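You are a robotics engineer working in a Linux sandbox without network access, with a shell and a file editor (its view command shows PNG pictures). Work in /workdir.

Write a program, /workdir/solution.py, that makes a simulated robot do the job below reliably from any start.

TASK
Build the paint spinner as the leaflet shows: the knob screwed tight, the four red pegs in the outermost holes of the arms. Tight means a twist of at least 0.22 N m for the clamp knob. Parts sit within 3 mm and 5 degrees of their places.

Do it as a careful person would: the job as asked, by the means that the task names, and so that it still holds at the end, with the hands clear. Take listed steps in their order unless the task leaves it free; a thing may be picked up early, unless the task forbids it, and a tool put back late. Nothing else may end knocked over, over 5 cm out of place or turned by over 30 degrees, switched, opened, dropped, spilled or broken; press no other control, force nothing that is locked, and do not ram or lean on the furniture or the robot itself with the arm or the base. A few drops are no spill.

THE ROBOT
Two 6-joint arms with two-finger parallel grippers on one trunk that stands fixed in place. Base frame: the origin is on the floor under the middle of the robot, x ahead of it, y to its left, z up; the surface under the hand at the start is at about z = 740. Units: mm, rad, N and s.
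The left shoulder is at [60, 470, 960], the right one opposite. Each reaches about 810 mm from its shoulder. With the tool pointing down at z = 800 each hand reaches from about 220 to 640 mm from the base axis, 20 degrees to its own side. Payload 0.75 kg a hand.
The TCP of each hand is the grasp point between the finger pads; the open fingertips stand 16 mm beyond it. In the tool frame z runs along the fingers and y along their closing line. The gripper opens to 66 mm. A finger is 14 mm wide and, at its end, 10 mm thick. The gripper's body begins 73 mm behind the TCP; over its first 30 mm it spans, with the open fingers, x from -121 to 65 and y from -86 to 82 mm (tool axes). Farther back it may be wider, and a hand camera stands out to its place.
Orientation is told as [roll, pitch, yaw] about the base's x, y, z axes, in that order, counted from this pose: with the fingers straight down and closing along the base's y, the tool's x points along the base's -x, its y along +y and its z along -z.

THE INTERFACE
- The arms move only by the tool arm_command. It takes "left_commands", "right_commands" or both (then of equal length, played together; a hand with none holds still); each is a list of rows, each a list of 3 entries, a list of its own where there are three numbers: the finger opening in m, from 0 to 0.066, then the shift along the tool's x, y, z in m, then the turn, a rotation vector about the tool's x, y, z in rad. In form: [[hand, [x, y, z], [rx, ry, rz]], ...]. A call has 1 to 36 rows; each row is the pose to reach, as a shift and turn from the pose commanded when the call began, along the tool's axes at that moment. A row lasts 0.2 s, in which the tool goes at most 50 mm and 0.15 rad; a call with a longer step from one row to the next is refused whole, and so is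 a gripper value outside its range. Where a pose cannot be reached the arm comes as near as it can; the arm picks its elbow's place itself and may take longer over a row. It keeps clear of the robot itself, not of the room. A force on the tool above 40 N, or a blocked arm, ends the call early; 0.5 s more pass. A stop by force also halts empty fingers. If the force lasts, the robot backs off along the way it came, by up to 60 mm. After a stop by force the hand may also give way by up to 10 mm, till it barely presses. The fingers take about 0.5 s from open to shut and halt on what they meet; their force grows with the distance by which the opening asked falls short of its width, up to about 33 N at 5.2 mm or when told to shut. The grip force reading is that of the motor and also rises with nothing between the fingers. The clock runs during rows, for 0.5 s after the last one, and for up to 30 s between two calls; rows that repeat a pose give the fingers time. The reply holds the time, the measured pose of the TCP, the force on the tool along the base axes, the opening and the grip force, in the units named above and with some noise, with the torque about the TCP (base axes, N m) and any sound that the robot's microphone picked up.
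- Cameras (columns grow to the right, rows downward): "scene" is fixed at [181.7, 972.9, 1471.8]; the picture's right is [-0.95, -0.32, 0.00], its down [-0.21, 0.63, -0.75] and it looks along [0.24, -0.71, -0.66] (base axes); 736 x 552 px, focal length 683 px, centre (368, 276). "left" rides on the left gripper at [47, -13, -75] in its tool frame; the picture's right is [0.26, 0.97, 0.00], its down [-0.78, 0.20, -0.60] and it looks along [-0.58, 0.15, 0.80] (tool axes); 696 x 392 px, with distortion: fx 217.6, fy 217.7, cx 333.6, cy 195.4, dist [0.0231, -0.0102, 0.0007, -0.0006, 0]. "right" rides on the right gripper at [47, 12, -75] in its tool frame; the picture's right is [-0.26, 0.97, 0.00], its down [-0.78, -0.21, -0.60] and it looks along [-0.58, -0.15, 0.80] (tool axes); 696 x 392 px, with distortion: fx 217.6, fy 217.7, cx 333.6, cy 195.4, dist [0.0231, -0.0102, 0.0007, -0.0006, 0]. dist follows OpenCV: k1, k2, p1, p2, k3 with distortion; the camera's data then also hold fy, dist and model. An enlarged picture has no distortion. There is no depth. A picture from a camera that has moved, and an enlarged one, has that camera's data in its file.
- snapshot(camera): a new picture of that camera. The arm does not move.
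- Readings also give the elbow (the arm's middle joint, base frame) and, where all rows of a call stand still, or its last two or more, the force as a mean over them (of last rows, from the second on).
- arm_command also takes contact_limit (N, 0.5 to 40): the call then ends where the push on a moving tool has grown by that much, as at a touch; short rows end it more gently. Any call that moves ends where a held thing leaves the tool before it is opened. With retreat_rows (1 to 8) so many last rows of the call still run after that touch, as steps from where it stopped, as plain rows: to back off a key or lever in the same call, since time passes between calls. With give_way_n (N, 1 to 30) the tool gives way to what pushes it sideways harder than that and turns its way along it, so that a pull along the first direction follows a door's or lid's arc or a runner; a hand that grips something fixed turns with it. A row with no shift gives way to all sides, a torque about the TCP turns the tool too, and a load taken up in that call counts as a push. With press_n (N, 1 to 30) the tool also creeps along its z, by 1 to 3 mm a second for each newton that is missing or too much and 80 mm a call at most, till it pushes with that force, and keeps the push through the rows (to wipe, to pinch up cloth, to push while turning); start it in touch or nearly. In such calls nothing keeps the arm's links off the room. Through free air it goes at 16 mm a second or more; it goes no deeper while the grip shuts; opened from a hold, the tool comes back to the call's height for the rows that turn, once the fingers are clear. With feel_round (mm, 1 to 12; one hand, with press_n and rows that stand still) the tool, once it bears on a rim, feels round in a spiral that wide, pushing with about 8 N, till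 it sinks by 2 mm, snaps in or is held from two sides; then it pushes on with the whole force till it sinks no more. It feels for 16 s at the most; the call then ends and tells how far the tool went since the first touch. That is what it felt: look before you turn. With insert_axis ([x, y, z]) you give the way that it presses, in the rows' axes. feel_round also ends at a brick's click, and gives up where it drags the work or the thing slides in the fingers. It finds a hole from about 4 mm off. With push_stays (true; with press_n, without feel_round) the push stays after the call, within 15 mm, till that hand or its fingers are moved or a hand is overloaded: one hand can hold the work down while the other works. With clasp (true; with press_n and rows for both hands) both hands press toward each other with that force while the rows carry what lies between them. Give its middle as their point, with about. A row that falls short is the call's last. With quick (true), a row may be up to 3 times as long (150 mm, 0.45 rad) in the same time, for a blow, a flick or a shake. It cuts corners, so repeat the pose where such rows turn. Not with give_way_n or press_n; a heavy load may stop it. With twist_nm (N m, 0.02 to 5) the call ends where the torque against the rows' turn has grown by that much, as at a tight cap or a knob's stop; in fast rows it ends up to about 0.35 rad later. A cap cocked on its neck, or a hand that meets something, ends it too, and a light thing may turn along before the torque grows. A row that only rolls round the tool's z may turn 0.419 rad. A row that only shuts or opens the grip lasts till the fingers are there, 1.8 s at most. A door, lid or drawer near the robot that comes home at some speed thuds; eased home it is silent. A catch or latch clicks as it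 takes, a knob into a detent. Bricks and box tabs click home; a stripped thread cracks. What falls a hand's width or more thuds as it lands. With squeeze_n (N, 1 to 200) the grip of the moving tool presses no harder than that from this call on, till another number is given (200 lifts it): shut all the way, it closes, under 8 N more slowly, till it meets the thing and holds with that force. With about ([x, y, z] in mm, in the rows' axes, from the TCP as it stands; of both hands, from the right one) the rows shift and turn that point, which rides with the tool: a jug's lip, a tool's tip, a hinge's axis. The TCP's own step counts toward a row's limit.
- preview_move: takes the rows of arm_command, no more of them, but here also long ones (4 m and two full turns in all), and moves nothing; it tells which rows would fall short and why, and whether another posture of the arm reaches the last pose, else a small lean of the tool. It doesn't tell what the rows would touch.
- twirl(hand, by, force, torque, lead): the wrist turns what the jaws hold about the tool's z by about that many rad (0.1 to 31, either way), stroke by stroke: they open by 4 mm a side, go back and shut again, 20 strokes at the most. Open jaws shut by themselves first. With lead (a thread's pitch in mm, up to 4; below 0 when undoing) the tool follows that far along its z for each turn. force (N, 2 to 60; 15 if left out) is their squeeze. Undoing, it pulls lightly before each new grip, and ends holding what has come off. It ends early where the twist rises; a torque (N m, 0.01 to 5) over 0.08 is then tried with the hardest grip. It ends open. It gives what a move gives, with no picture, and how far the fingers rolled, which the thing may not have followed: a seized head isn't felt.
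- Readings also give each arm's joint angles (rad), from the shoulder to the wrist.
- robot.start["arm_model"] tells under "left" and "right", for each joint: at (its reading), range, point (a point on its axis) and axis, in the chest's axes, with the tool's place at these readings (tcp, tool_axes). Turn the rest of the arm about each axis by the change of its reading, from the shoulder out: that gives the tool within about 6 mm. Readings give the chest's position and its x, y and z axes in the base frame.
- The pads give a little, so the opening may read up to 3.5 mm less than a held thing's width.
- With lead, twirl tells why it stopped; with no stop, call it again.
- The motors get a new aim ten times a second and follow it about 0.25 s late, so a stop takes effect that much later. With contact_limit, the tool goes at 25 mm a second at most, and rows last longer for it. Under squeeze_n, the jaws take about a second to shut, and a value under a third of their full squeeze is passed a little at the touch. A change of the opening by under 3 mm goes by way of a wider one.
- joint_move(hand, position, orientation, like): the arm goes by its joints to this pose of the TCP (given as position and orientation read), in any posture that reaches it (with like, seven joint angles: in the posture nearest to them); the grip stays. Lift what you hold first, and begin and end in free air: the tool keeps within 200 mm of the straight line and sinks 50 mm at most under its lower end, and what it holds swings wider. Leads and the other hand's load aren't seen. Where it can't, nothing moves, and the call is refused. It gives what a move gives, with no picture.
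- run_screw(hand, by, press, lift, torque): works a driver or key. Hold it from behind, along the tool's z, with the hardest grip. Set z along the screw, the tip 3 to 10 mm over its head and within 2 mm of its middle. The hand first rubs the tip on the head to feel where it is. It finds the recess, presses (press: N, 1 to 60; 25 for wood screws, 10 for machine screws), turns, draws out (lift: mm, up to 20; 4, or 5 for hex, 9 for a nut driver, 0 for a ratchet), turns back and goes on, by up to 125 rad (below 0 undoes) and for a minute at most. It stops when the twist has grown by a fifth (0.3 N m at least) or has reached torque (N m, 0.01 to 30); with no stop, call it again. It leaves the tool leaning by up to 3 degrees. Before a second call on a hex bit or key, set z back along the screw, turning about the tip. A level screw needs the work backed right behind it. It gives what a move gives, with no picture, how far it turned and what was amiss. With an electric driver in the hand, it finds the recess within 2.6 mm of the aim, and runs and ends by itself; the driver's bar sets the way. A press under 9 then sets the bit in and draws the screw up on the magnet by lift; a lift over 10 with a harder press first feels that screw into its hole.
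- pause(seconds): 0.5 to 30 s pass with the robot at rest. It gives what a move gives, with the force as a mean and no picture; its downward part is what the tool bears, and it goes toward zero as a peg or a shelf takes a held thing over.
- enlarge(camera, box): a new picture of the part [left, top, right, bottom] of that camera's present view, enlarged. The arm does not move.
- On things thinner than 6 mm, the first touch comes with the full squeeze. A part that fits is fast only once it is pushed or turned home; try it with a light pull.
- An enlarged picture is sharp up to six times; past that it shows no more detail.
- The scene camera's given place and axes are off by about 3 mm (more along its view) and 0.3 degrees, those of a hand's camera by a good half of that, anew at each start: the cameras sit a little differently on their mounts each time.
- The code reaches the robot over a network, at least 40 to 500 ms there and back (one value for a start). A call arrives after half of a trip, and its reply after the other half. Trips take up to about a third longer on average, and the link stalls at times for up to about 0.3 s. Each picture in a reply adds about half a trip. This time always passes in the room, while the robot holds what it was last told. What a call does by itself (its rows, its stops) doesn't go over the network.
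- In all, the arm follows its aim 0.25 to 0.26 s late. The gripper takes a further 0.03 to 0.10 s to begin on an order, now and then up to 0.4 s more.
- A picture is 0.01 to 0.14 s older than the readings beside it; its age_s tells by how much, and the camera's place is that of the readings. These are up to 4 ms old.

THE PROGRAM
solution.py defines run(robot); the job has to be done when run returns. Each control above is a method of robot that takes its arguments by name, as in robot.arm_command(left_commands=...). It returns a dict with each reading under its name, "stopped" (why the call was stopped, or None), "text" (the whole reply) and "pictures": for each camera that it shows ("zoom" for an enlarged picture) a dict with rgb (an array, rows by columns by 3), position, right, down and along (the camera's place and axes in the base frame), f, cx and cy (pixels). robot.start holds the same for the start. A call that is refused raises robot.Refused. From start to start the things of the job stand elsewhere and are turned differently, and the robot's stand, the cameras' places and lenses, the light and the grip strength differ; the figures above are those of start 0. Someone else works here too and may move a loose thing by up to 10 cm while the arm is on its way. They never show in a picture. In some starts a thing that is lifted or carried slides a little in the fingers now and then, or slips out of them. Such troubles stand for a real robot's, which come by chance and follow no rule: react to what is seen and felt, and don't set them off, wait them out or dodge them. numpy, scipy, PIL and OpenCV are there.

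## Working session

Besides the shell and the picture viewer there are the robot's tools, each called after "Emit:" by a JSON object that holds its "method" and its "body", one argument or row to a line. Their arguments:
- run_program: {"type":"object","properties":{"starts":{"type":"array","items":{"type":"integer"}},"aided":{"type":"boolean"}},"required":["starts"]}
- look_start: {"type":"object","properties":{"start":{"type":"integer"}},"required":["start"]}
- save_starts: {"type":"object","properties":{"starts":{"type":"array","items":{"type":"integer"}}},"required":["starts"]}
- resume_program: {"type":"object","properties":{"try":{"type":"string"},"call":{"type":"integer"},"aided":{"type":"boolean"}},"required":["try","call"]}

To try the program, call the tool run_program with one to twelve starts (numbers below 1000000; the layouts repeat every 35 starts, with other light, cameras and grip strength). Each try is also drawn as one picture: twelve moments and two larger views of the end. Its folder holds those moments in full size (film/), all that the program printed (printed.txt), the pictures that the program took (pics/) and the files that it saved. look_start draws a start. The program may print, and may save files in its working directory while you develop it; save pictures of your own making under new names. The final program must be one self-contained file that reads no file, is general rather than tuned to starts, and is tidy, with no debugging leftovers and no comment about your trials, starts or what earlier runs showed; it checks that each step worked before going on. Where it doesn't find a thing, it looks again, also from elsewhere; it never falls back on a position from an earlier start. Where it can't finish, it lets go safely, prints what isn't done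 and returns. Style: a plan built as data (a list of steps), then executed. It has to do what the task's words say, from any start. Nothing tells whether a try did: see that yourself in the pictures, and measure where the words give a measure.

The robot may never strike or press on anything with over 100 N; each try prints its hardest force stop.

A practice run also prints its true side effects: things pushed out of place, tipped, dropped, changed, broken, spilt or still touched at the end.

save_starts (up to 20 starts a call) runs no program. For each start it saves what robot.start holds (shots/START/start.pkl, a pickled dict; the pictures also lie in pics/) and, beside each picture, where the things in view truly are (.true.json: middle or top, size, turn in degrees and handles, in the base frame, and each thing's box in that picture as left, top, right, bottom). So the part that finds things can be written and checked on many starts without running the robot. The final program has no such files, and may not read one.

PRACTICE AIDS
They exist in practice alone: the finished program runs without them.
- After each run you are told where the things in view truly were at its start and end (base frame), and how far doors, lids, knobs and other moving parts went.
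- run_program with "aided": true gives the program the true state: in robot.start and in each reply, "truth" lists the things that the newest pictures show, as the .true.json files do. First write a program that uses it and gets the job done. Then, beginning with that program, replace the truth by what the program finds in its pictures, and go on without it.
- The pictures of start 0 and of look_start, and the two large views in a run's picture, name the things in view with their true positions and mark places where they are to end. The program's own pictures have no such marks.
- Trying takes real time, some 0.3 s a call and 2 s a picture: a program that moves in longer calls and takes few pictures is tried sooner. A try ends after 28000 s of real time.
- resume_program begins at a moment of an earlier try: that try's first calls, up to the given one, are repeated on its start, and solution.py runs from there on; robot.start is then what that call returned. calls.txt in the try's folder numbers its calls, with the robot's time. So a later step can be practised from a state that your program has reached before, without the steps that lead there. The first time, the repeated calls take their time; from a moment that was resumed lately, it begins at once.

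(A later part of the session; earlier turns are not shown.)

```bash
cd /workdir && cat src/a_geometry.py src/b_arm.py src/c_view.py
```

```text
"""Builds the paint spinner: foot, bowl, bearing, hub, two arms, knob and four pegs.

The hands first calibrate their joints and cameras from pictures of the bench.  Every part is
then found by fitting its edges, measured again in the fingers and checked after it is set.
Lengths are in mm, angles in rad; a pose is a 4 x 4 matrix.
"""
import contextlib
import copy
import dataclasses
import functools
import itertools

import cv2
import numpy as np
from scipy.spatial import ConvexHull
from scipy.spatial.transform import Rotation

BOARD_Z = 746.0
TABLE_Z = 740.0
UP = np.array([0.0, 0.0, 1.0])
FINGERS_DOWN = np.diag([-1.0, 1.0, -1.0])


class Trouble(Exception):
    """A step did not work out."""


# ---------------------------------------------------------------- geometry

def pose(R=np.eye(3), p=(0, 0, 0)):
    T = np.eye(4)
    T[:3, :3], T[:3, 3] = R, p
    return T


def inv(T):
    return pose(T[:3, :3].T, -T[:3, :3].T @ T[:3, 3])


def apply(T, points):
    return np.asarray(points, float) @ T[:3, :3].T + T[:3, 3]


def rot(vector):
    return cv2.Rodrigues(np.array(vector, float))[0]


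def rotvec(R):
    return Rotation.from_matrix(R[:3, :3]).as_rotvec()


def rot_y(a):
    c, s = np.cos(a), np.sin(a)
    return np.array([[c, 0, s], [0, 1, 0], [-s, 0, c]])


def rot_z(a):
    c, s = np.cos(a), np.sin(a)
    return np.array([[c, -s, 0], [s, c, 0], [0, 0, 1]])


def norm(v):
    return float(np.linalg.norm(v))


def unit(v):
    return np.asarray(v, float) / (norm(v) + 1e-12)


def wrap(a, period=2 * np.pi):
    return (a + period / 2) % period - period / 2


def heading(v):
    return float(np.arctan2(v[1], v[0]))


def angle(a, b):
    return float(np.arccos(np.clip(unit(a) @ unit(b), -1, 1)))


def swing(a, b):
    """The smallest rotation that takes direction a to direction b."""
    return rot(unit(np.cross(a, b)) * angle(a, b))


def shifted(T, d):
    return pose(T[:3, :3], T[:3, 3] + d)


def nudged(T, x):
    """T after a small shift x[:3] and turn x[3:] in its own axes."""
    return T @ pose(rot(x[3:6]), x[:3])


def upright(x, y, z, yaw=0.0):
    return pose(rot_z(yaw), (x, y, z))


def turned_like(T, grip, like, period):
    """T @ grip, with T first turned about its own z (freely, or by whole periods) to come nearest to like."""
    M = T[:3, :3].T @ like[:3, :3] @ grip[:3, :3].T
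    yaw = np.arctan2(M[1, 0] - M[0, 1], M[0, 0] + M[1, 1])
    return T @ pose(rot_z(yaw - wrap(yaw, period) if period else yaw)) @ grip


def tool_pose(p, yaw=0.0, lean=0.0):
    """Fingers down, then leaning so that they point ahead along the heading yaw."""
    return pose(rot_z(yaw) @ rot_y(-lean) @ FINGERS_DOWN, p)


# ---------------------------------------------------------------- arms

SHOULDER = {"left": np.array([60.0, 470, 960]), "right": np.array([60.0, -470, 960])}
ELBOW = np.array([59.55, 0, 300])
FOREARM = 300.0
HAND = 199.7
JOINT_LOW = np.array([-3.0, -1.75, 0.36, -1.5, 0.2, -2.8])
JOINT_HIGH = np.array([3.0, 1.2, 3.0, 1.5, 2.1, 2.8])
LAG_GAIN = np.array([0.5, 0.6, 0.45, 0.45, 0.35, 0.35])
WIDE_OPEN = 66.0


def forward(side, q):
    R = rot_z(q[0]) @ rot_y(q[1])
    p = SHOULDER[side] + R @ ELBOW
    R = R @ rot_y(q[2])
    p = p + R[:, 2] * FOREARM
    R = R @ rot_z(q[3]) @ rot_y(q[4]) @ rot_z(q[5])
    return pose(R, p + R[:, 2] * HAND)


def inverse(side, T, least_bend=0.0):
    """Joint angles for a tool pose, elbow up; out of reach, the elbow comes out straight."""
    wrist = T[:3, 3] - HAND * T[:3, 2] - SHOULDER[side]
    upper, kink = norm(ELBOW), np.arctan2(ELBOW[0], ELBOW[2])
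    bend = np.arccos(np.clip((wrist @ wrist - upper ** 2 - FOREARM ** 2) / (2 * upper * FOREARM), -1, np.cos(least_bend)))
    lift = (np.arctan2(np.hypot(wrist[0], wrist[1]), wrist[2])
            - np.arctan2(FOREARM * np.sin(bend), upper + FOREARM * np.cos(bend)))
    M = (rot_z(heading(wrist)) @ rot_y(lift + bend)).T @ T[:3, :3]
    return np.array([heading(wrist), lift - kink, bend + kink, np.arctan2(M[1, 2], M[0, 2]),
                     np.arccos(np.clip(M[2, 2], -1, 1)), np.arctan2(M[2, 1], -M[2, 0])])


def weight_levers(q):
    """How far out the weight hangs from each joint, roughly and from a middle posture, in m."""
    hand = 0.1 * np.sin(q[1] + q[2] + q[4])
    fore = 0.2 * np.sin(q[1] + q[2]) + hand / 2
    return np.array([0, 0.25 * np.sin(q[1] + 0.2) + fore - 0.3, fore - 0.2, 0.1 * np.sin(q[3]), hand, 0])


def usual_lag(q, way):
    """By how much the joints trail their command, from weight and friction, when moving that way."""
    levers = weight_levers(q)
    sag = np.array([0, 7.0, 3.5, 0, 0, 0]) + np.array([0, 45, 68, 0, 136, 0]) * levers
    friction = np.array([1.5, 17.5 + 40 * levers[1], 4.5, 1.5, 3.0, 3.0])
    return (way * friction - sag) / 1000


def read_pose(reply, side):
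    R = Rotation.from_euler("xyz", reply[side + "_orientation"]).as_matrix() @ FINGERS_DOWN
    return pose(R, reply[side + "_position"])


class Arm:
    """One arm, moved in true poses: joint offsets, sag and friction are made up for."""

    def __init__(self, robot, side):
        self.robot, self.side = robot, side
        self.sign = 1 if side == "left" else -1
        self.offsets = np.zeros(6)
        self.flex = np.zeros(6)
        self.given_mount = inv(read_pose(robot.start, side)) @ camera_pose(robot.start["pictures"][side])
        self.mount = self.given_mount
        self.opening = WIDE_OPEN
        self.partner = None
        self.read(robot.start)
        self.take_up()
        self.extra_lag = np.zeros((2, 6))

    def read(self, reply):
        self.q = inverse(self.side, read_pose(reply, self.side))
        self.width = reply[self.side + "_opening"]
        self.force = np.array(reply.get(self.side + "_mean force", reply[self.side + "_contact_force"]))
        self.stopped = reply["stopped"]
        self.reply = reply

    def pose_at(self, q):
        return forward(self.side, q + self.offsets + self.flex * weight_levers(q))

    @property
    def T(self):
        return self.pose_at(self.q)

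    def joints(self, T):
        q = inverse(self.side, T, 0.12) - self.offsets
        return q - self.flex * weight_levers(q)

    def strain(self, T):
        """How awkward a tool pose is, by the stretch of the elbow and the twist of the wrist; inf out of reach."""
        q = self.joints(T)
        if np.any(q < JOINT_LOW) or np.any(q > JOINT_HIGH):
            return np.inf
        return (max(0.0, 0.8 - q[2]) / 0.25) ** 2 + (q[3] / 1.5) ** 2 + (q[5] / 3.2) ** 4

    def send(self, rows, **options):
        self.read(self.robot.arm_command(**{self.side + "_commands": rows}, **options))
        self.command = self.command @ pose(rot(rows[-1][2]), 1000 * np.array(rows[-1][1]))
        self.partner.read(self.reply)
        if self.stopped:
            self.take_up()
            self.partner.take_up()

    def take_up(self):
        """Notes that the robot has made the measured pose the commanded one."""
        self.command = forward(self.side, self.q)

    def resync(self):
        """In free air: commands the present pose outright, so that the command is known exactly."""
        T = forward(self.side, self.q + usual_lag(self.q, 0))
        self.read(self.robot.joint_move(
            hand=self.side, position=list(T[:3, 3]), like=list(self.reply[self.side + "_joint angles"]),
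            orientation=list(Rotation.from_matrix(T[:3, :3] @ FINGERS_DOWN).as_euler("xyz"))))
        self.command = T
        self.extra_lag[:] = 0

    def aim(self, joint_rows):
        """Commands these joint angles, a row each."""
        for part in np.array_split(joint_rows, -(-len(joint_rows) // 36)):
            moves = [inv(self.command) @ forward(self.side, q) for q in part]
            self.send([[self.opening / 1000, list(D[:3, 3] / 1000), list(rotvec(D))] for D in moves])
            if self.stopped:
                raise Trouble(f"the {self.side} hand was stopped: {self.stopped}")

    def relax(self):
        """Aims at the middle of the joints' play, so that the tool neither presses nor creeps off."""
        self.aim([self.q + usual_lag(self.q, 0) + self.extra_lag.mean(0)] * 2)

    def follow(self, path, free=True):
        """Runs along true poses, a row each.  In free air it learns how the joints trail."""
        start = q = self.q
        aims, way = [inverse(self.side, self.command)], np.zeros(6)
        lag = aims[0] - q
        for T in path:
            step = self.joints(T) - q
            q = q + step
            way = np.clip(way + step / 0.002, -1, 1)
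            wanted = usual_lag(q, np.sign(step)) + np.where(step > 0, *self.extra_lag)
            lag = lag + (wanted - lag) * np.minimum(abs(step) / 0.002, 1)
            D = inv(forward(self.side, aims[-1])) @ forward(self.side, q + lag)
            aims += list(np.linspace(aims[-1], q + lag, 2 + int(max(norm(D[:3, 3]) / 45, norm(rotvec(D)) / 0.13)))[1:])
        self.aim(aims[1:] + aims[-1:])
        if abs(self.q - start).max() > 0.3:
            self.extra_lag *= 0.5
        elif free:
            learnt = LAG_GAIN * np.clip(q - self.q, -0.012, 0.012)
            self.extra_lag += [learnt * np.clip(way, 0.25, 1), learnt * np.clip(-way, 0.25, 1)]

    def line(self, start, goal, speed):
        """Poses on the straight way from start to goal, eased at both ends; speed is in mm a row."""
        q0, q1 = inverse(self.side, start), inverse(self.side, goal)
        turn = max(norm(rotvec(inv(start) @ goal)), abs(q1[5] - q0[5]))
        rows = max(norm(goal[:3, 3] - start[:3, 3]) / speed, turn / min(0.12, speed * 0.006))
        count = int(np.ceil(rows)) + (2 if rows > 2 else 0) or 1
        pace = np.minimum(np.minimum(np.arange(1, count + 1), np.arange(count, 0, -1)), 3.0)
        path = []
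        for s in np.cumsum(pace) / pace.sum():
            R = start[:3, :3] @ rot(rotvec(inv(start) @ goal) * s)
            if turn > 1.5:
                R = forward(self.side, q0 + s * (q1 - q0))[:3, :3]
            path.append(pose(R, start[:3, 3] + s * (goal[:3, 3] - start[:3, 3])))
        return path

    def move(self, goal, speed=30.0, free=True):
        self.follow(self.line(self.T, goal, speed), free)

    def settle(self, goal, within=0.7, tries=5, speed=8.0):
        """Moves to goal and corrects till the readings agree with it."""
        for _ in range(tries):
            self.move(goal, speed)
            if norm(self.T[:3, 3] - goal[:3, 3]) < within:
                break

    def fingers(self, opening, **options):
        self.opening = float(np.clip(opening, 0, WIDE_OPEN))
        self.send([[self.opening / 1000, [0, 0, 0], [0, 0, 0]]] * 2, **options)
        return self.width


# ---------------------------------------------------------------- pictures

# Cross-sections of a finger in tool axes: z, its two x, and its two faces (y from the pad outward).
FINGER = np.array([(16, -0.9, 8.9, -0.3, 1.6), (-38, -19.5, 20.2, 4.6, 23.1), (-44, -22, 26, 4.6, 25),
                   (-54, -25, 28, 5.3, 26), (-58, -22, 22, 5.5, 26), (-73, -19, 19, 6, 28)])
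PAD = np.array([3.5, 0, 12.5])


def camera_pose(picture):
    u, _, v = np.linalg.svd(np.array([picture["right"], picture["down"], picture["along"]]).T)
    return pose(u @ v, picture["position"])


def sample(image, pixels):
    return cv2.remap(image, pixels.astype(np.float32), None, cv2.INTER_LINEAR, borderMode=cv2.BORDER_REPLICATE)


def grain(image, faint=5.0):
    """At each pixel the direction across the edge there, doubled, as a complex number; near 0 without an edge."""
    gx, gy = (cv2.Sobel(image, cv2.CV_32F, k, 1 - k, scale=1 / 8) for k in (1, 0))
    xx, xy, yy = (cv2.transform(a * b, np.ones((1, 3))) for a, b in ((gx, gx), (gx, gy), (gy, gy)))
    return np.dstack([xx - yy, 2 * xy]) / (xx + yy + faint ** 2)[..., None]


def likeness(rgb, brightness, colour):
    """How like a colour each pixel is, from 0 to 1.  A colour is log red/green, log green/blue
    and the log brightness over that of the whole picture."""
    r, g, b = np.moveaxis(np.log(rgb.astype(np.float32) + 8), -1, 0)
    chroma = ((r - g - colour[0]) ** 2 + (g - b - colour[1]) ** 2) / (0.08 + 0.2 * norm(colour[:2])) ** 2
    return np.exp(-0.5 * (chroma + (((r + g + b) / 3 - np.log(brightness + 8) - colour[2]) / 0.35) ** 2))


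class View:
    """A picture from a hand's camera, placed by that arm's calibration."""

    def __init__(self, picture, arm):
        self.arm = arm
        self.rgb = picture["rgb"]
        self.size = np.array(self.rgb.shape[1::-1])
        self.focal = np.float32([picture["f"], picture.get("fy", picture["f"])])
        self.centre = np.float32([picture["cx"], picture["cy"]]) - 0.5
        self.dist = np.float32(picture.get("dist", np.zeros(5)))
        self.q = inverse(arm.side, camera_pose(picture) @ inv(arm.given_mount))
        self.width = arm.width
        self.screens = []
        self.place()
        self.brightness = np.median(self.rgb[self.room > 3][::7].mean(1))

    def place(self):
        self.tool = self.arm.pose_at(self.q)
        self.T = self.tool @ self.arm.mount
        self.eye = self.T[:3, 3]
        free = np.pad(np.ones(self.size[::-1] - 4, np.uint8), 2)
        for sign, k in itertools.product((-1, 1), range(len(FINGER) - 1)):
            corners = [(x, sign * (self.width / 2 + y), cut[0]) for cut in FINGER[k:k + 2] for x in cut[1:3] for y in cut[3:]]
            outline = cv2.convexHull(self.project(apply(self.tool, corners)).round().astype(np.int32))
            cv2.fillConvexPoly(free, outline, 0)
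        self.room = cv2.distanceTransform(free, cv2.DIST_L2, 3)

    def unmasked(self):
        """The same view with nothing in the way of what lies in the picture."""
        view = copy.copy(self)
        view.room, view.screens = np.full_like(self.room, 99), []
        return view

    def project(self, points):
        T = self.T.astype(points.dtype)
        x, y, z = np.tensordot(T[:3, :3], points - T[:3, 3], (0, -1))
        x, y = x / np.maximum(z, 1e-2), y / np.maximum(z, 1e-2)
        if self.dist.any():
            k1, k2, p1, p2 = self.dist[:4]
            x, y = np.clip(x, -4, 4), np.clip(y, -4, 4)
            r2 = np.minimum(x * x + y * y, 4)
            radial = 1 + r2 * (k1 + k2 * r2) + 2 * (p2 * x + p1 * y)
            x, y = x * radial + p2 * r2, y * radial + p1 * r2
        return np.clip(np.stack([x * self.focal[0] + self.centre[0], y * self.focal[1] + self.centre[1]], -1), -3e4, 3e4)

    def shows(self, points, margin=2.0):
        """Whether each point lies in the picture, at least margin pixels from its border and the fingers."""
        x, y = np.moveaxis(self.project(points).round().astype(np.int32), -1, 0)
        room = self.room[np.clip(y, 0, self.size[1] - 1), np.clip(x, 0, self.size[0] - 1)]
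        return (room > margin) & (points @ self.T[:3, 2] > 15 + self.eye @ self.T[:3, 2])

    def distance(self, points):
        return np.sqrt((points - self.eye.astype(points.dtype)) ** 2 @ np.ones(3, points.dtype))

    def scale(self, point):
        """Pixels to the mm at this point."""
        return self.focal[0] / max((point - self.eye) @ self.T[:3, 2], 30)
```

```bash
cd /workdir && cat src/e_shapes.py src/f_parts.py src/g_fit.py
```

```text
# ---------------------------------------------------------------- shapes

def slab_span(start, step, low, high):
    """The stretch of t in which start + t * step lies between low and high."""
    step = np.where(abs(step) < 1e-9, 1e-9, step)
    a, b = (low - start) / step, (high - start) / step
    return np.minimum(a, b), np.maximum(a, b)


def circle_span(start, step, radius):
    """The stretch of t in which start + t * step lies in a circle round the origin."""
    a, b = (step * step).sum(1) + 1e-12, (start * step).sum(1)
    root = np.sqrt(np.maximum(b * b - a * ((start * start).sum(1) - radius ** 2), 0))
    return (-b - root) / a, (-b + root) / a


def circle(x, y, z, radius, spacing):
    """Points on a level circle, and its direction at each."""
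    a = np.linspace(0, 2 * np.pi, max(10, int(2 * np.pi * radius / spacing)), endpoint=False)
    return np.c_[x + radius * np.cos(a), y + radius * np.sin(a), z + 0 * a], np.c_[-np.sin(a), np.cos(a), 0 * a]


def segment(a, b, spacing):
    """Points on a line, and its direction at each."""
    a, b = np.array(a, float), np.array(b, float)
    count = max(1, int(norm(b - a) / spacing))
    return a + (np.arange(count)[:, None] + 0.5) / count * (b - a), np.tile(unit(b - a), (count, 1))


def steps(low, high, spacing):
    return np.linspace(low, high, int(np.ceil((high - low) / spacing)) + 1)


class Shape:
    """A solid of boxes (low, high) and rounds (z0, z1, radius, bore) about its z, with the edges
    that pictures show of it: rings (x, y, z, radius), flanks of cones (z0, z1, r0, r1) and lines."""

    def __init__(self, boxes=(), rounds=(), rings=(), flanks=(), lines=(), spacing=5.0):
        self.boxes = [np.sort(np.array(box, float), axis=0) for box in boxes]
        self.rounds, self.rings, self.flanks, self.lines = rounds, rings, flanks, lines
        skin = [np.array(line, float) for line in lines]
        for low, high in self.boxes:
            grid = np.array(list(itertools.product(*(steps(a, b, spacing) for a, b in zip(low, high)))))
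            skin.append(grid[(np.isclose(grid, low) | np.isclose(grid, high)).any(1)])
        for z0, z1, radius, _ in rounds:
            skin += [circle(0, 0, z, radius, spacing)[0] for z in steps(z0, z1, spacing)]
        self.skin = np.vstack(skin)
        self.size = np.linalg.norm(self.skin, axis=1).max()
        self.radius = np.linalg.norm(self.skin[:, :2], axis=1).max()

    def distance(self, points):
        """How far each point is from the solid; below zero inside it."""
        radial = np.hypot(points[:, 0], points[:, 1])
        beyond = [np.maximum(low - points, points - high) for low, high in self.boxes]
        beyond += [np.c_[np.maximum(radial - radius, bore - radial if bore else -np.inf),
                         np.maximum(z0 - points[:, 2], points[:, 2] - z1)] for z0, z1, radius, bore in self.rounds]
        return np.min([np.linalg.norm(np.maximum(d, 0), axis=1) + np.minimum(d.max(1), 0) for d in beyond], axis=0)

    def hides(self, points, eye, margin):
        """Whether the solid, grown by margin, stands between each point and the eye."""
        step, hidden = eye - points, np.zeros(len(points), bool)
        for low, high in self.boxes:
            enter, leave = slab_span(points, step, low - margin, high + margin)
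            hidden |= np.minimum(leave.min(1), 1) > np.maximum(enter.max(1), 0)
        for z0, z1, radius, bore in self.rounds:
            a, b = slab_span(points[:, 2], step[:, 2], z0 - margin, z1 + margin)
            c, d = circle_span(points[:, :2], step[:, :2], radius + margin)
            enter, leave = np.maximum(np.maximum(a, c), 0), np.minimum(np.minimum(b, d), 1)
            c, d = circle_span(points[:, :2], step[:, :2], max(bore - margin, 0) if bore else 0)
            hidden |= (leave > enter) & ((enter < c) | (leave > d))
        return hidden

    def edges(self, eye, spacing):
        """Points on the edges that face the eye, and the edge's direction at each."""
        parts = [circle(*ring, spacing) for ring in self.rings] + [segment(a, b, spacing) for a, b in self.lines]
        for z0, z1, r0, r1 in self.flanks:
            graze = (r0 + (r1 - r0) * (eye[2] - z0) / (z1 - z0)) / max(norm(eye[:2]), 1e-6)
            for sign in (-1, 1) if abs(graze) < 0.95 else ():
                out = rot_z(heading(eye) + sign * np.arccos(graze))[:, 0]
                parts.append(segment(r0 * out + z0 * UP, r1 * out + z1 * UP, spacing))
        points, directions = (np.vstack(part) for part in zip(*parts))
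        seen = ~self.hides(points, eye, -0.3)
        return points[seen], directions[seen]


@functools.lru_cache(maxsize=None)
def hand_shape(sign, opening):
    """The hand in its tool axes: rail, camera, motor, rear bracket, wrist, and the fingers in slices."""
    boxes = [((-35, -86, -103), (33, 86, -73)), ((22, -28 * sign, -97), (66, 4 * sign, -71)),
             ((-42, -32, -140), (25, 32, -73)), ((-121, -32, -140), (-40, 32, -96)), ((-40, -40, -235), (40, 40, -140))]
    cuts = (16, 9, 1, -8, -18, -28, -38, -54, -73)
    for way, (end, root) in itertools.product((-1, 1), zip(cuts, cuts[1:])):
        x0, x1, _, outer = (np.interp(-max(root, -54), -FINGER[:, 0], FINGER[:, k]) for k in (1, 2, 3, 4))
        inner = np.interp(-end, -FINGER[:, 0], FINGER[:, 3])
        boxes.append(((x0, way * (opening / 2 + inner), root), (x1, way * (opening / 2 + outer + 2), end)))
    return Shape(boxes, spacing=12.0)


def plan_gap(points, cloud):
    """How far each point lies outside the outline of a cloud of points, seen from above."""
    sides = ConvexHull(cloud[:, :2]).equations
    return (points[..., :2] @ sides[:, :2].T + sides[:, 2]).max(-1)


# ---------------------------------------------------------------- the parts

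def square(x0, y0, x1, y1, z):
    corners = [(x0, y0, z), (x1, y0, z), (x1, y1, z), (x0, y1, z)]
    return list(zip(corners, corners[1:] + corners[:1]))


def bar_shape(length, width, height, holes, notch_up=False):
    x, y = length / 2, width / 2
    rings = [(at, 0, height / 2 if notch_up and at == 0 else height, 4.27) for at in holes]
    if notch_up:
        boxes = [((-x, -y, 0), (x, y, height / 2))] + [((s * 10.5, -y, 0), (s * x, y, height)) for s in (-1, 1)]
        top = square(-x, -y, -10.5, y, height) + square(10.5, -y, x, y, height)
    else:
        boxes, top = [((-x, -y, 0), (x, y, height))], square(-x, -y, x, y, height)
    return Shape(boxes, rings=rings, lines=top + square(-x, -y, x, y, 0))


LUGS = [(a * 14.1, b * 14.1) for a in (-1, 1) for b in (-1, 1)]
ARM_HOLES = (-92, -58, 0, 58, 92)
SHAPES = {
    "board": Shape([((-180, -450, -6), (180, 450, 0))], lines=square(-180, -450, 180, 450, 0), spacing=100),
    "leaflet": Shape([((0, -210, -30), (328, 210, 0))], lines=square(0, -210, 328, 210, 0), spacing=100),
    "holder": bar_shape(200, 36, 14, (-75, -25, 25, 75)),
    "foot": Shape(rounds=[(0, 19, 64.7, 0), (19, 34.6, 19.9, 0), (34, 36, 18, 0), (36, 59.7, 5.8, 0), (59, 62, 4.3, 0)],
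                  rings=[(0, 0, z, r) for z, r in ((0.5, 64.7), (19, 64.7), (34.6, 19.9), (36, 18), (59.7, 5.8), (62, 4.3))],
                  flanks=[(36, 59.7, 5.85, 5.85)], spacing=10),
    "spindle": Shape(rounds=[(36, 59.7, 5.8, 0), (59, 62, 4.3, 0)], flanks=[(36, 59.7, 5.85, 5.85)],
                     rings=[(0, 0, 59.7, 5.8), (0, 0, 62, 4.3)]),
    "bowl": Shape(rounds=[(0, 3, 125, 20.4), (0, 84, 125, 122), (0, 12, 24.3, 20.4)], spacing=14,
                  rings=[(0, 0, 84, 125), (0, 0, 84, 122), (0, 0, 12, 20.4), (0, 0, 12, 24.3)]),
    "collar": Shape(rounds=[(0, 12, 24.3, 20.4)], rings=[(0, 0, 12, 20.4), (0, 0, 12, 24.3)]),
    "bearing": Shape(rounds=[(0, 9.6, 16, 6.15)],
                     rings=[(0, 0, z, r) for z, r in ((10, 6.05), (9.6, 8.98), (9.6, 13.03), (10, 15.7), (0.4, 15.75))]),
    "hub": Shape([((x - 3.3, y - 3.3, 30), (x + 3.3, y + 3.3, 37)) for x, y in LUGS], [(0, 30, 24, 0), (30, 52, 4, 0)],
                 rings=[(0, 0, 0, 23.8), (0, 0, 30, 23.65), (0, 0, 53, 3.05)], flanks=[(0, 30, 23.85, 23.85), (30, 52, 4, 4)],
                 lines=[line for x, y in LUGS for half, z in ((3.3, 37), (2.6, 39))
                        for line in square(x - half, y - half, x + half, y + half, z)]),
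    "blue arm": bar_shape(210, 19.9, 12, ARM_HOLES, notch_up=True),
    "orange arm": bar_shape(210, 20.08, 12, ARM_HOLES),
    "knob": Shape(rounds=[(1, 15.7, 16.8, 0), (0, 18, 14.9, 0)], flanks=[(1.2, 15.7, 16.9, 16.9)],
                  rings=[(0, 0, 1.2, 16.8), (0, 0, 15.7, 16.8), (0, 0, 18, 14.9)]),
    "peg": Shape(rounds=[(0, 11, 3.75, 0), (11, 32.7, 8, 0), (32, 36, 6, 0), (36, 40, 3.5, 0)],
                 rings=[(0, 0, 11, 8), (0, 0, 32.7, 8), (0, 0, 40, 3.45)],
                 flanks=[(1, 11, 3.75, 3.75), (11, 32.7, 8, 8), (32.7, 39.3, 8, 4.3)]),
}


@dataclasses.dataclass
class Kind:
    """How a thing is recognised: its colour, the height of its telling slice and the turn after
    which it looks the same (0 if it is round)."""
    colour: tuple
    level: float
    period: float = 0.0


KINDS = {
    "board": Kind((0.12, 0.17, -0.04), -0.2, np.pi),
    "holder": Kind((0.16, 0.3, 0.18), 13.5, np.pi),
    "foot": Kind((-0.02, -0.03, -0.55), 18.5),
    "bowl": Kind((0, 0.03, 0.3), 83.5),
    "bearing": Kind((0.6, 0.17, -0.3), 9.5),
    "hub": Kind((0, 0.01, 0.3), 29.5, np.pi / 2),
    "blue arm": Kind((-0.43, -0.5, -0.3), 11.5, np.pi),
    "orange arm": Kind((0.63, 0.8, -0.3), 11.5, np.pi),
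    "knob": Kind((0, 0, -0.88), 15),
    "peg": Kind((1.17, 0.04, -0.72), 25),
}


@dataclasses.dataclass
class Hold:
    """How a part is gripped: its width between the fingers, the height of the pads over its
    bottom, and their places across it and, for a bar, along it."""
    width: float
    height: float
    across: float = 0.0
    along: tuple = (0.0,)


BAR_HOLD = Hold(20, 5.5, along=(-80, -55, -30, 30, 55, 80))
HOLDS = {"foot": Hold(40, 28), "bowl": Hold(3, 57.5, across=122), "bearing": Hold(32, 5.5), "hub": Hold(48, 19),
         "blue arm": BAR_HOLD, "orange arm": BAR_HOLD, "knob": Hold(34, 8), "peg": Hold(16, 22.5)}


@dataclasses.dataclass(eq=False)
class Thing:
    """Something on the bench; loose if it may be moved about."""
    name: str
    T: np.ndarray
    loose: bool = False

    @property
    def shape(self):
        return SHAPES[self.name]

    @property
    def at(self):
        return self.T[:3, 3]

    @property
    def skin(self):
        return apply(self.T, self.shape.skin)

    def gap(self, points):
        """The least distance from the points to the thing, as far as they are near it."""
        local = (points - self.at) @ self.T[:3, :3]
        near = local[(local * local).sum(1) < (self.shape.size + 30) ** 2]
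        return self.shape.distance(near).min() if len(near) else 30.0


# ---------------------------------------------------------------- fitting a shape to pictures

def outline(view, shape, T, others, spacing=4.0):
    """The edge points of a shape that a view can show (its own axes), their pixels and their normals there."""
    scale = view.scale(T[:3, 3])
    points, along = shape.edges(apply(inv(T), view.eye), max(0.6, spacing / scale))
    places = apply(T, points)
    seen = view.shows(places, max(2.0, 0.7 * scale))
    for other, at in [*others, *view.screens]:
        seen &= ~other.hides(apply(inv(at), places), apply(inv(at), view.eye), 0.5)
    pixels = view.project(places[seen])
    step = view.project(places[seen] + 0.1 * along[seen] @ T[:3, :3].T) - pixels
    return points[seen], pixels, step[:, ::-1] * (1, -1) / (np.linalg.norm(step, axis=1, keepdims=True) + 1e-9)


def shrunk(view, factor):
    """The picture, smoothed and made smaller by a whole factor."""
    image = view.rgb[:view.size[1] // factor * factor, :view.size[0] // factor * factor].astype(np.float32)
    return cv2.GaussianBlur(cv2.resize(image, None, fx=1 / factor, fy=1 / factor, interpolation=cv2.INTER_AREA), (0, 0), 0.7)


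def sweep(views, shape, T, reach, turn, pivot, others):
    """The turn about the pivot's z, up to turn, and the level shift, up to reach, that fit the pictures best."""
    scales = [view.scale(T[:3, 3]) for view in views]
    pitch = max(1.0, 1.3 / max(scales), reach / 22)
    shifts = np.array(list(itertools.product(steps(-reach, reach, pitch), repeat=2)))
    factors = [max(1, int(scale * pitch / 1.5)) for scale in scales]
    grains = [cv2.GaussianBlur(grain(shrunk(v, k)), (0, 0), 1.0) for v, k in zip(views, factors)]
    best = (-np.inf, T, np.zeros(3))
    for yaw in steps(-turn, turn, 1.5 * pitch / shape.radius):
        turned, score, count = T @ pivot @ pose(rot_z(yaw)) @ inv(pivot), np.zeros(len(shifts)), 0
        for view, factor, field in zip(views, factors, grains):
            points, pixels, normals = outline(view, shape, turned, others, 3.0 * factor)
            if len(points):
                moves = np.array([view.project(apply(turned, points) + d) - pixels for d in np.eye(3)[:2]])
                found = sample(field, (pixels + np.tensordot(shifts, moves, 1) + 0.5) / factor - 0.5)
                score += found[..., 0] @ (normals[:, 0] ** 2 - normals[:, 1] ** 2) + found[..., 1] @ (2 * normals.prod(1))
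                count += len(points)
        score = score / (count + 10) - 0.02 * (shifts ** 2).sum(1) / reach ** 2
        if score.max() > best[0]:
            best = (score.max(), turned, np.r_[shifts[score.argmax()], 0])
    return best[1:]


def edge_offsets(image, pixels, normals, window):
    """How far along each normal the likeliest edge lies, and whether there is one."""
    along = np.arange(-window - 1, window + 1.01, 0.5)
    lines = pixels[:, None] + along[None, :, None] * normals[:, None]
    profile = sum(sample(image, lines + k * normals[:, None, ::-1] * (1, -1)) for k in (-1, 0, 1)) / 3
    slope = np.linalg.norm(profile[:, 2:] - profile[:, :-2], axis=2)
    before, here, after = slope[:, :-2], slope[:, 1:-1], slope[:, 2:]
    merit = (here >= before) * (here > after) * (here > 3.5) * np.minimum(here, 25) ** 0.7
    merit = merit * np.exp(-0.5 * (along[2:-2] / (0.6 * window)) ** 2)
    pick = np.arange(len(pixels)), merit.argmax(1)
    bend = np.minimum(before[pick] - 2 * here[pick] + after[pick], -1e-6)
    return along[2:-2][pick[1]] + 0.25 * (before[pick] - after[pick]) / bend, merit.max(1) > 0


def fit(views, shape, guess, spread, others=(), reach=4.0, turn=0.0, pivot=np.eye(4)):
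    """Fits a shape's edges to the views; gives its pose and the share of the edges that were found.

    spread tells how far the guess may be off, along and about the axes of pivot, a pose on the shape.
    All views but the last may be shifted a little as a whole, as a camera's place is not known exactly.
    """
    start, shift = sweep(views, shape, guess, reach, turn, pivot, others)
    T = shifted(start, shift)
    scales = [view.scale(T[:3, 3]) for view in views]
    play = [0.3 * scale + 0.002 * view.focal[0] for view, scale in zip(views[:-1], scales)] + [0.01]
    stiffness = 1 / np.r_[spread, np.repeat(play, 2)] ** 2
    slips, support = np.zeros((len(views), 2)), 0.0
    for window in (2.5, 1.8, 1.2, 0.8, 0.6, 0.6):
        off = inv(start @ pivot) @ T @ pivot
        H, g = np.diag(stiffness), -stiffness * np.r_[off[:3, 3], rotvec(off), slips.ravel()]
        near = []
        for k, (view, scale) in enumerate(zip(views, scales)):
            factor = max(1, int(window * scale / 4))
            points, pixels, normals = outline(view, shape, T, others)
            if len(points) < 6:
                continue
            width = max(window * scale / factor, 1.2 + window / 2)
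            miss, found = edge_offsets(shrunk(view, factor), (pixels + slips[k] + 0.5) / factor - 0.5, normals, width)
            miss = miss * factor
            J = np.zeros((len(points), len(g)))
            for j, x in enumerate(0.01 * np.eye(6)):
                J[:, j] = ((view.project(apply(nudged(T @ pivot, x) @ inv(pivot), points)) - pixels) * normals).sum(1) / 0.01
            J[:, 6 + 2 * k:8 + 2 * k] = normals
            weight = found / (1 + (miss / (0.4 * width * factor)) ** 2) / max(0.4, 0.15 * scale) ** 2 * min(1, 40 / len(points))
            H, g = H + J.T @ (weight[:, None] * J), g + J.T @ (weight * miss)
            near.append(found & (abs(miss) < max(0.8, 0.35 * scale)))
        if sum(map(len, near)) < 15:
            return guess, 0.0
        x = np.linalg.solve(H, g)
        T, slips, support = nudged(T @ pivot, x) @ inv(pivot), slips + x[6:].reshape(-1, 2), np.concatenate(near).mean()
    return T, support
```

```bash
cd /workdir && cat src/i_search.py src/j_planner.py src/k_bench.py
```

```text
# ---------------------------------------------------------------- finding things

CELL = 1.5
BENCH = (215, -520, 760, 800)


def top_view(views, area, z, colour):
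    """The views merged on a level grid: its points, their likeness to a colour, and the grain."""
    xs, ys = np.arange(area[0], area[2], CELL), np.arange(area[1], area[3], CELL)
    grid = np.dstack(np.broadcast_arrays(xs[:, None], ys, z)).astype(np.float32)
    total = np.zeros(grid.shape[:2] + (4,), np.float32)
    for view in views:
        window = np.s_[:, slice(*np.searchsorted(ys, view.eye[1] + np.array([-450, 450])))]
        if grid[window].shape[1] > 3:
            distance = view.distance(grid[window])
            weight = view.shows(grid[window], 3) * (distance < 550) * (300 / distance) ** 3
            flat = sample(view.rgb, view.project(grid[window])).astype(np.float32)
            layers = np.dstack([likeness(flat, view.brightness, colour), grain(flat), np.ones_like(weight)])
            total[window] += weight[..., None] * layers
    merged = total[..., :3] / (total[..., 3:] + 0.05)
    return grid, merged[..., 0], cv2.GaussianBlur(merged[..., 1:], (0, 0), 0.8)


def candidates(views, name, area, count, floor=BOARD_Z):
    """The likeliest poses of a thing that stands on a floor, by its colour and its outline from above."""
    shape, kind = SHAPES[name], KINDS[name]
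    grid, alike, field = top_view(views, area, floor + kind.level, kind.colour)
    span = CELL * np.arange(-int(shape.radius / CELL) - 6, int(shape.radius / CELL) + 7)
    cut = np.stack(np.broadcast_arrays(span[:, None], span, kind.level), -1).reshape(-1, 3)
    yaws = np.arange(0, kind.period, 0.085) if kind.period > 2 and name != "board" else [0.0]
    scores = []
    for yaw in yaws:
        distance = shape.distance(np.c_[(cut @ rot_z(yaw))[:, :2], cut[:, 2]]).reshape(len(span), -1)
        body, around = 1.0 * (distance < 0), 1.0 * (abs(distance - 5) < 3)
        edge = grain(cv2.GaussianBlur(100 * body.astype(np.float32), (0, 0), 0.6)[..., None].repeat(3, 2), 30)
        kernels = [body / body.sum() - around / around.sum(), *np.moveaxis(edge / np.linalg.norm(edge, axis=2).sum(), 2, 0)]
        scores.append(sum(cv2.filter2D(np.ascontiguousarray(layer), -1, np.float32(kernel), borderType=cv2.BORDER_CONSTANT)
                          for layer, kernel in zip((alike, field[..., 0], field[..., 1]), kernels)))
    best, found = np.max(scores, axis=0), []
    for _ in range(count):
        cell = np.unravel_index(best.argmax(), best.shape)
        found.append((best[cell], upright(*grid[cell][:2], floor, yaws[np.argmax([s[cell] for s in scores])])))
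        best[np.linalg.norm(grid - grid[cell], axis=2) < np.clip(2 * shape.radius, 24, 50)] = -1
    return found


# ---------------------------------------------------------------- choosing grips and places

LEANS = (0.0, 0.15, 0.3, 0.45, 0.58, 0.68, 0.76)
MOVE_COST = 1.5
HANDOVER = np.array([400.0, -35.0])


@dataclasses.dataclass(frozen=True)
class Grip:
    """Which arm holds a part, where along it, and how far the fingers lean about their closing line."""
    arm: Arm
    name: str
    along: float
    lean: float

    def on_part(self, roll=0.0):
        """The tool's pose in the part's axes."""
        hold = HOLDS[self.name]
        height = max(hold.height, 2 + 3.5 * np.cos(self.lean) + 5.4 * abs(np.sin(self.lean)) + 18 * abs(roll))
        return upright(self.along, hold.across, height) @ pose(rot((roll, 0, 0))) @ tool_pose((0, 0, 0), 0, self.lean) @ pose(p=-PAD)

    @property
    def opening(self):
        return min(HOLDS[self.name].width + 18, WIDE_OPEN)

    @property
    def cost(self):
        return (self.lean / 0.65) ** 2 + max(0.0, abs(self.along) - 30) / 35


@dataclasses.dataclass
class Reach:
    """A way to have a hand on a part that stands at T, with the loose things that are in its way."""
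    cost: float = np.inf
    grip: Grip = None
    T: np.ndarray = None
    tool: np.ndarray = None
    blockers: tuple = ()


def grips(name, arms):
    leans = sorted({way * lean for lean in LEANS for way in (-1, 1) if way * lean > -0.4 or len(HOLDS[name].along) > 1})
    return [Grip(arm, name, along, lean) for arm in arms for along in HOLDS[name].along for lean in leans]


def symmetry(name):
    """The turn after which a part can be gripped in the same way; 0 if any will do."""
    return np.pi if len(HOLDS[name].along) > 1 else 0.0


def hand_points(arm, tool, opening):
    return apply(tool, hand_shape(arm.sign, round(opening)).skin)


def crowding(points, things):
    """The cost of being at these points among the things, and the loose ones that would have to go."""
    if points[:, 2].min() < TABLE_Z + 0.5:
        return np.inf, ()
    cost, blockers = 0.0, ()
    for thing in things:
        room = thing.gap(points)
        if thing.name == "board":
            cost += np.inf if room < -1 else 0.0
        elif room < 2.5:
            cost, blockers = cost + (2 * MOVE_COST if thing.loose else np.inf), blockers + (thing,)
        else:
            cost += max(0.0, 1 - room / 14) ** 2
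    return cost, blockers


def cheapest(T, offers, things, picking=False, way=None):
    """The cheapest way to have a hand on a part at T, and to draw it along a way if there is one;
    offers gives the grips and what each costs otherwise."""
    ways, shifts = [], [np.zeros(3)] if way is None else np.outer(steps(0, 1, 0.25), way)
    for grip, cost in offers.items():
        period = symmetry(grip.name)
        for roll in (0.0, -0.12, 0.12, -0.24, 0.24) if period and picking else (0.0,):
            on_part = grip.on_part(roll)
            for yaw in np.arange(0, 2 * np.pi - 0.01, period or np.pi / 12):
                tool = T @ pose(rot_z(yaw)) @ on_part
                strain = max(grip.arm.strain(shifted(tool, shift)) for shift in shifts)
                ways.append(Reach(cost + 10 * abs(roll) + strain, grip, T, tool))
    best = Reach()
    for reach in sorted(ways, key=lambda reach: reach.cost):
        if reach.cost >= best.cost:
            break
        points = hand_points(reach.grip.arm, reach.tool, reach.grip.opening)
        cost, reach.blockers = crowding(np.vstack([points + shift for shift in shifts] + [points[::3] + 25 * UP]), things)
        reach.cost += cost
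        best = min(best, reach, key=lambda reach: reach.cost)
    return best


def any_grip(name, arms):
    return {grip: grip.cost for grip in grips(name, arms)}


def seatings(name, goals, arms, things):
    """For each grip that can hold a part steadily at one of its goals, the best way to do so."""
    found = {}
    for grip in grips(name, arms):
        best = min((cheapest(goal, {grip: 1.7 * grip.cost}, things) for goal in goals), key=lambda way: way.cost)
        if best.cost < 4:
            found[grip] = best
    return found


def free_spots(thing, board, clouds):
    """Poses in which a part can stand on the board, clear of the clouds of points, and the room round each."""
    period = symmetry(thing.name)
    grid = itertools.product(steps(-165, 165, 22), steps(-435, 435, 22), np.arange(0, period, np.pi / 12) if period else [0])
    spots = np.array([board.T @ upright(x, y, 0, yaw) for x, y, yaw in grid])
    half = thing.shape.skin[:, 1].max()
    spine = np.outer(steps(-95, 95, 20) if period else [0.0], (1, 0, 0))
    points = np.einsum("nab,kb->nka", spots[:, :3, :3], spine) + spots[:, None, :3, 3]
    room = np.min([plan_gap(points, cloud).min(1) for cloud in clouds], axis=0) - half
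    middle = points[:, abs(spine[:, 0]) < 55]
    good = (room > 12) & (plan_gap(middle, board.skin).max(1) < -min(half + 12, 45))
    return spots[good], room[good]


def stopover(thing, onward, arms, things, coming=(), keep_out=(), shun=None, held=None):
    """The cheapest way to pick a part up and stand it where one of the onward grips can take it,
    also when the coming things are there."""
    board = next(other for other in things if other.name == "board")
    spots, room = free_spots(thing, board, [other.skin for other in [*things, *coming] if other is not board] + [*keep_out])
    xy = spots[:, :2, 3]
    guess = np.maximum(0, 1 - room / 50) + np.linalg.norm(xy - thing.at[:2], axis=1) / 600
    if shun is not None:
        guess += 1.5 * np.maximum(0, 1 - np.linalg.norm(xy - shun, axis=1) / 200)

    def stretch(arm, lean):
        return (np.maximum(0, np.linalg.norm(xy - SHOULDER[arm.side][:2], axis=1) - 200 * np.sin(lean) - 560) / 25) ** 2

    later = np.min([cost + stretch(grip.arm, abs(grip.lean)) for grip, cost in onward.items()], axis=0)
    best = (np.inf, Reach(), Reach())
    for pick in [Reach(0.0, held)] if held else [cheapest(thing.T, any_grip(thing.name, [arm]), things, True) for arm in arms]:
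        if pick.grip:
            bound = pick.cost + guess + later + stretch(pick.grip.arm, abs(pick.grip.lean))
            tried = 0
            for k in np.argsort(bound):
                if bound[k] > best[0] - 0.15 or tried > (12 if best[0] < np.inf else 60):
                    break
                put = cheapest(spots[k], {pick.grip: 0.0}, things)
                if put.grip and not put.blockers:
                    tried += 1
                    cost = pick.cost + guess[k] + put.cost + cheapest(spots[k], onward, [*things, *coming]).cost
                    best = min(best, (cost, pick, put), key=lambda option: option[0])
    return best


def choose_site(foot, builder, things):
    """Where the foot should stand for the work, and the loose things in the way of getting it there."""
    board = next(other for other in things if other.name == "board")
    grid = [(x, y, 0) for x in steps(-110, 110, 15) for y in steps(-380, 380, 15)]
    sites = np.vstack([foot.at, apply(board.T, grid)])
    slide = np.linalg.norm(sites - foot.at, axis=1)
    near, far = (np.linalg.norm(sites[:, :2] - SHOULDER[arm.side][:2], axis=1) for arm in (builder, builder.partner))
    cost = (0.8 * (slide > 0) + slide / 400 + (np.maximum(0, near - 520) / 45) ** 2 + (np.maximum(0, far - 770) / 45) ** 2
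            + (np.maximum(0, 240 - np.linalg.norm(sites[:, :2] - HANDOVER * (1, builder.sign), axis=1)) / 45) ** 2)
    track = foot.at + np.linspace(0, 1, 12)[:, None, None] * (sites - foot.at)
    in_way = {}
    for thing in things:
        if thing is not board:
            in_way[thing] = (plan_gap(track, thing.skin).min(0) < 76) & (slide > 0)
            if thing.name != "bowl":
                in_way[thing] |= plan_gap(sites, thing.skin) < (150 if thing.loose else 140)
            cost += np.where(in_way[thing], 0.6 * MOVE_COST if thing.loose else np.inf, 0)
    best = cost.argmin()
    return upright(*sites[best][:2], foot.at[2]), [thing for thing in in_way if in_way[thing][best]]


# ---------------------------------------------------------------- looking and moving about

CONTENTS = ("board", "holder", "foot", "bowl", "blue arm", "orange arm", "hub", "knob", "bearing") + 4 * ("peg",)
ROTOR = ("hub", "blue arm", "orange arm", "knob", "peg")
LEAFLET_ON_BOARD = pose(rot_y(-0.941), (200, -3, -6))
# Tool poses (x, y, z, yaw, lean) from which the bench is first pictured.
SURVEY = {
    "left": [(300, 560, 1000, 0, 0.15), (420, 520, 1000, 0, 0.5), (400, 250, 980, -0.2, 0.5), (280, 250, 1000, 0.5, 0.1),
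             (300, 60, 960, -0.9, 0.1), (430, 90, 960, -0.5, 0.45), (400, 200, 940, -1.7, 0), (520, 260, 940, -2.6, -0.3)],
    "right": [(290, -350, 1000, 0, 0.15), (430, -330, 1000, -0.2, 0.5), (480, -250, 950, -1.0, 0.1),
              (290, -170, 1000, -0.3, 0.15), (430, -90, 960, 0.4, 0.5), (300, -60, 960, 0.9, 0.1), (420, -220, 940, 1.7, 0),
              (580, -230, 930, 2.7, -0.4)],
}
SEEN = 0.45


class Bench:
    """The two arms, what is known of the things before them, and the part in hand."""

    def __init__(self, robot):
        self.robot = robot
        self.arms = left, right = Arm(robot, "left"), Arm(robot, "right")
        left.partner, right.partner = right, left
        self.things = []
        self.held = self.grip = self.in_hand = None

    def named(self, name):
        return next(thing for thing in self.things if thing.name == name)

    def but(self, *these):
        return [thing for thing in self.things if thing not in these]

    def travel(self, arm, goal, alone=True, sag=0.0):
        """Takes a hand up, over the things and down to goal; the other one first gets out of its way."""
        if alone:
            self.park(arm.partner)
        load, speed = hand_shape(arm.sign, round(arm.width)).skin[::3], 35.0
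        if self.held and self.grip.arm is arm:
            load, speed = np.vstack([load, apply(self.in_hand, self.held.shape.skin)]), 15.0
        start, leaflet = arm.T, [thing for thing in self.things if thing.name == "leaflet"]
        swept = np.vstack([apply(T, load[::5]) for T in [start] + arm.line(start, goal, 45)])
        top = max([BOARD_Z + 45] + [thing.skin[:, 2].max() for thing in self.but(self.held, *leaflet)
                                    if plan_gap(swept, thing.skin).min() < 40])
        drop = max(T[2, 3] - apply(T, load)[:, 2].min() for T in [start] + arm.line(start, goal, 45))
        up, over = (shifted(T, max(0.0, top + 18 + sag + drop - T[2, 3]) * UP) for T in (start, goal))
        for back in (0, 50, 100, 150):
            stops = [start, up] + [shifted(T, (-back, 0, 0)) for T in (up, over) if back] + [over, goal]
            legs = [arm.line(a, b, speed) for a, b in zip(stops, stops[1:])]
            if all(thing.gap(apply(T, load)) > 6 for thing in leaflet for leg in legs[1:-1] for T in leg[:-1]):
                break
        arm.follow(sum(legs, []))

    def park(self, arm):
        rest = tool_pose((260, arm.sign * 520, 1030))
        if norm(arm.T[:3, 3] - rest[:3, 3]) > 40:
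            self.travel(arm, rest, alone=False)

    def snapshot(self, arm):
        return View(self.robot.snapshot(camera=arm.side)["pictures"][arm.side], arm)

    def closeup(self, arm, centres, radius):
        """An enlarged picture of the surroundings of some points."""
        lens = self.robot.start["pictures"][arm.side]
        size = np.array(lens["rgb"].shape[1::-1])
        local = apply(inv(arm.T @ arm.mount), centres).reshape(-1, 3)
        pixels, span = local[:, :2] / local[:, 2:] * lens["f"] + (lens["cx"], lens["cy"]), radius / local[:, 2:] * lens["f"]
        low, high = np.clip((pixels - span).min(0), 0, size), np.clip((pixels + span).max(0), 0, size)
        half = size / 2 * np.clip(((high - low) / size).max(), 1 / 6, 1)
        middle = np.clip((low + high) / 2, half, size - half)
        box = [int(x) for x in np.r_[middle - half, middle + half]]
        return View(self.robot.enlarge(camera=arm.side, box=box)["pictures"]["zoom"], arm)

    def screens(self, thing):
        """The things that may hide some of this one."""
        return [(other.shape, other.T) for other in self.but(thing, self.held) if other.name not in ("board", "leaflet")
                and norm(other.at - thing.at) < other.shape.size + thing.shape.size + 120]

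    def stances(self, thing):
        """How a thing may stand at its place, on the board, on the table or across the edge: poses and spreads."""
        T = upright(*thing.at[:2], BOARD_Z, heading(thing.T[:3, 0]))
        flat, found = (6, 6, 1.5, 0.008, 0.008, 0.15), []
        if thing.name == "board":
            return [(T, flat)]
        board = self.named("board")
        local = apply(inv(board.T), T[:3, 3])
        beyond = abs(local[:2]) - board.shape.skin[:, :2].max(0)
        out, past = board.T[:3, beyond.argmax()] * np.sign(local[beyond.argmax()]), beyond.max()
        extent = (thing.shape.skin[thing.shape.skin[:, 2] < 2] @ T[:3, :3].T @ out).max()
        if past < 4:
            found.append((T, flat))
        if -4 < past < extent + 2 and extent > 10:
            edge = pose(p=T[:3, 3] - past * out)
            tilt = np.arcsin((BOARD_Z - TABLE_Z) / (max(past, 0) + extent))
            found.append((edge @ pose(rot(tilt * np.cross(UP, out))) @ inv(edge) @ T, (6, 6, 2.5, 0.06, 0.06, 0.15)))
        if past > min(extent - 4, 15):
            found.append((shifted(T, (TABLE_Z - BOARD_Z) * UP), flat))
        return found

    def fit_standing(self, thing, views, reach):
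        """Fits a thing that stands near where it is thought to be; gives its pose and the support for it."""
        period = KINDS[thing.name].period
        turn = 0.0 if not period else period / 2 if period < 2 else min(0.07, reach / thing.shape.radius)
        return max((fit(views, thing.shape, T, spread, self.screens(thing), reach, turn) for T, spread in self.stances(thing)),
                   key=lambda found: found[1])

    def search(self, thing, views, guesses):
        """Of the guesses, the one that fits best and is no other thing: its merit and its pose."""
        best = (0.0, guesses[0][1])
        for score, T in guesses:
            trial = Thing(thing.name, T)
            near = [view for view in views if view.shows(apply(T, [(0, 0, KINDS[thing.name].level)]), 5)[0]]
            near = sorted(views if thing.shape.size > 200 else near, key=lambda view: -norm(view.eye - trial.at))
            if near and score > best[0]:
                trial.T, support = self.fit_standing(trial, near if thing.shape.size > 200 else near[-4:], 6)
                body = np.vstack([trial.skin, trial.skin.mean(0)])
                if all(other.gap(body) > -3 for other in self.but(thing) if other.name not in ("board", "leaflet")):
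                    best = max(best, (score * support, trial.T), key=lambda found: found[0])
        return best

    def lookout(self, point, before):
        """Pictures a point from close by and above, from another side than the views before."""
        options = []
        for arm, yaw, lean in itertools.product(self.arms, np.arange(12) * np.pi / 6, (-0.55, -0.3, 0.0, 0.3, 0.5)):
            T = tool_pose((0, 0, 0), yaw, lean)
            T = shifted(T, point - apply(T, (-20, 0, 180)))
            T[2, 3] = max(T[2, 3], 915)
            eye = apply(T, arm.mount[:3, 3])
            same = sum(np.exp(-norm(eye - view.eye) / 70) for view in before)
            options.append((0.3 * arm.strain(T) + (angle(eye - point, UP) / 0.6) ** 2 + 3 * same, arm, T))
        for cost, arm, T in sorted(options, key=lambda option: option[0]):
            if cost < np.inf and crowding(hand_points(arm, T, WIDE_OPEN), self.things)[0] < 0.1:
                self.travel(arm, T)
                arm.fingers(WIDE_OPEN)
                return [self.snapshot(arm)]
        return []

    def find(self, thing):
        """Looks for a thing round its last place, from two sides, and then all over the bench."""
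        grid = [np.array([x, y, BOARD_Z]) for x in (320, 470, 620) for y in steps(-400, 680, 180)]
        last, views = np.r_[thing.at[:2], BOARD_Z], []
        for point in [last, last] + sorted(grid, key=lambda point: norm(point - last)):
            views = views[-2:] + self.lookout(point, views)
            reach = 130 + thing.shape.radius
            area = (*(point[:2] - reach), *(point[:2] + reach))
            merit, T = self.search(thing, views, candidates(views, thing.name, area, 5))
            if merit > SEEN:
                thing.T = T
                return
        raise Trouble(f"the {thing.name} is nowhere to be seen")

    def survey(self):
        """Pictures the bench, calibrates the hands and finds everything."""
        views = []
        for arm in self.arms:
            self.park(arm)
        for shift in (0, 35, -35):
            for arm in self.arms:
                for x, y, z, yaw, lean in SURVEY[arm.side]:
                    arm.move(tool_pose((x - abs(shift), y + shift, z), yaw + shift / 150, lean), 35)
                    views.append(self.snapshot(arm))
                self.park(arm)
            if calibrate(self.arms, views):
                break
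        else:
            raise Trouble("the hands' pictures do not agree")
        self.things, missing = [], []
        guesses = {name: candidates(views, name, BENCH, CONTENTS.count(name) + 3) for name in set(CONTENTS)}
        for name in CONTENTS:
            thing = Thing(name, np.eye(4), loose=name in HOLDS)
            merit, thing.T = self.search(thing, views, guesses[name])
            (self.things if merit > SEEN or name == "board" else missing).append(thing)
        leaflet = Thing("leaflet", self.named("board").T @ LEAFLET_ON_BOARD)
        T, support = fit(views, leaflet.shape, leaflet.T, (2, 12, 8, 0.02, 0.01, 0.02), reach=16)
        self.things.append(Thing("leaflet", T) if support > SEEN else leaflet)
        for thing in missing:
            self.find(thing)
            self.things.append(thing)
```

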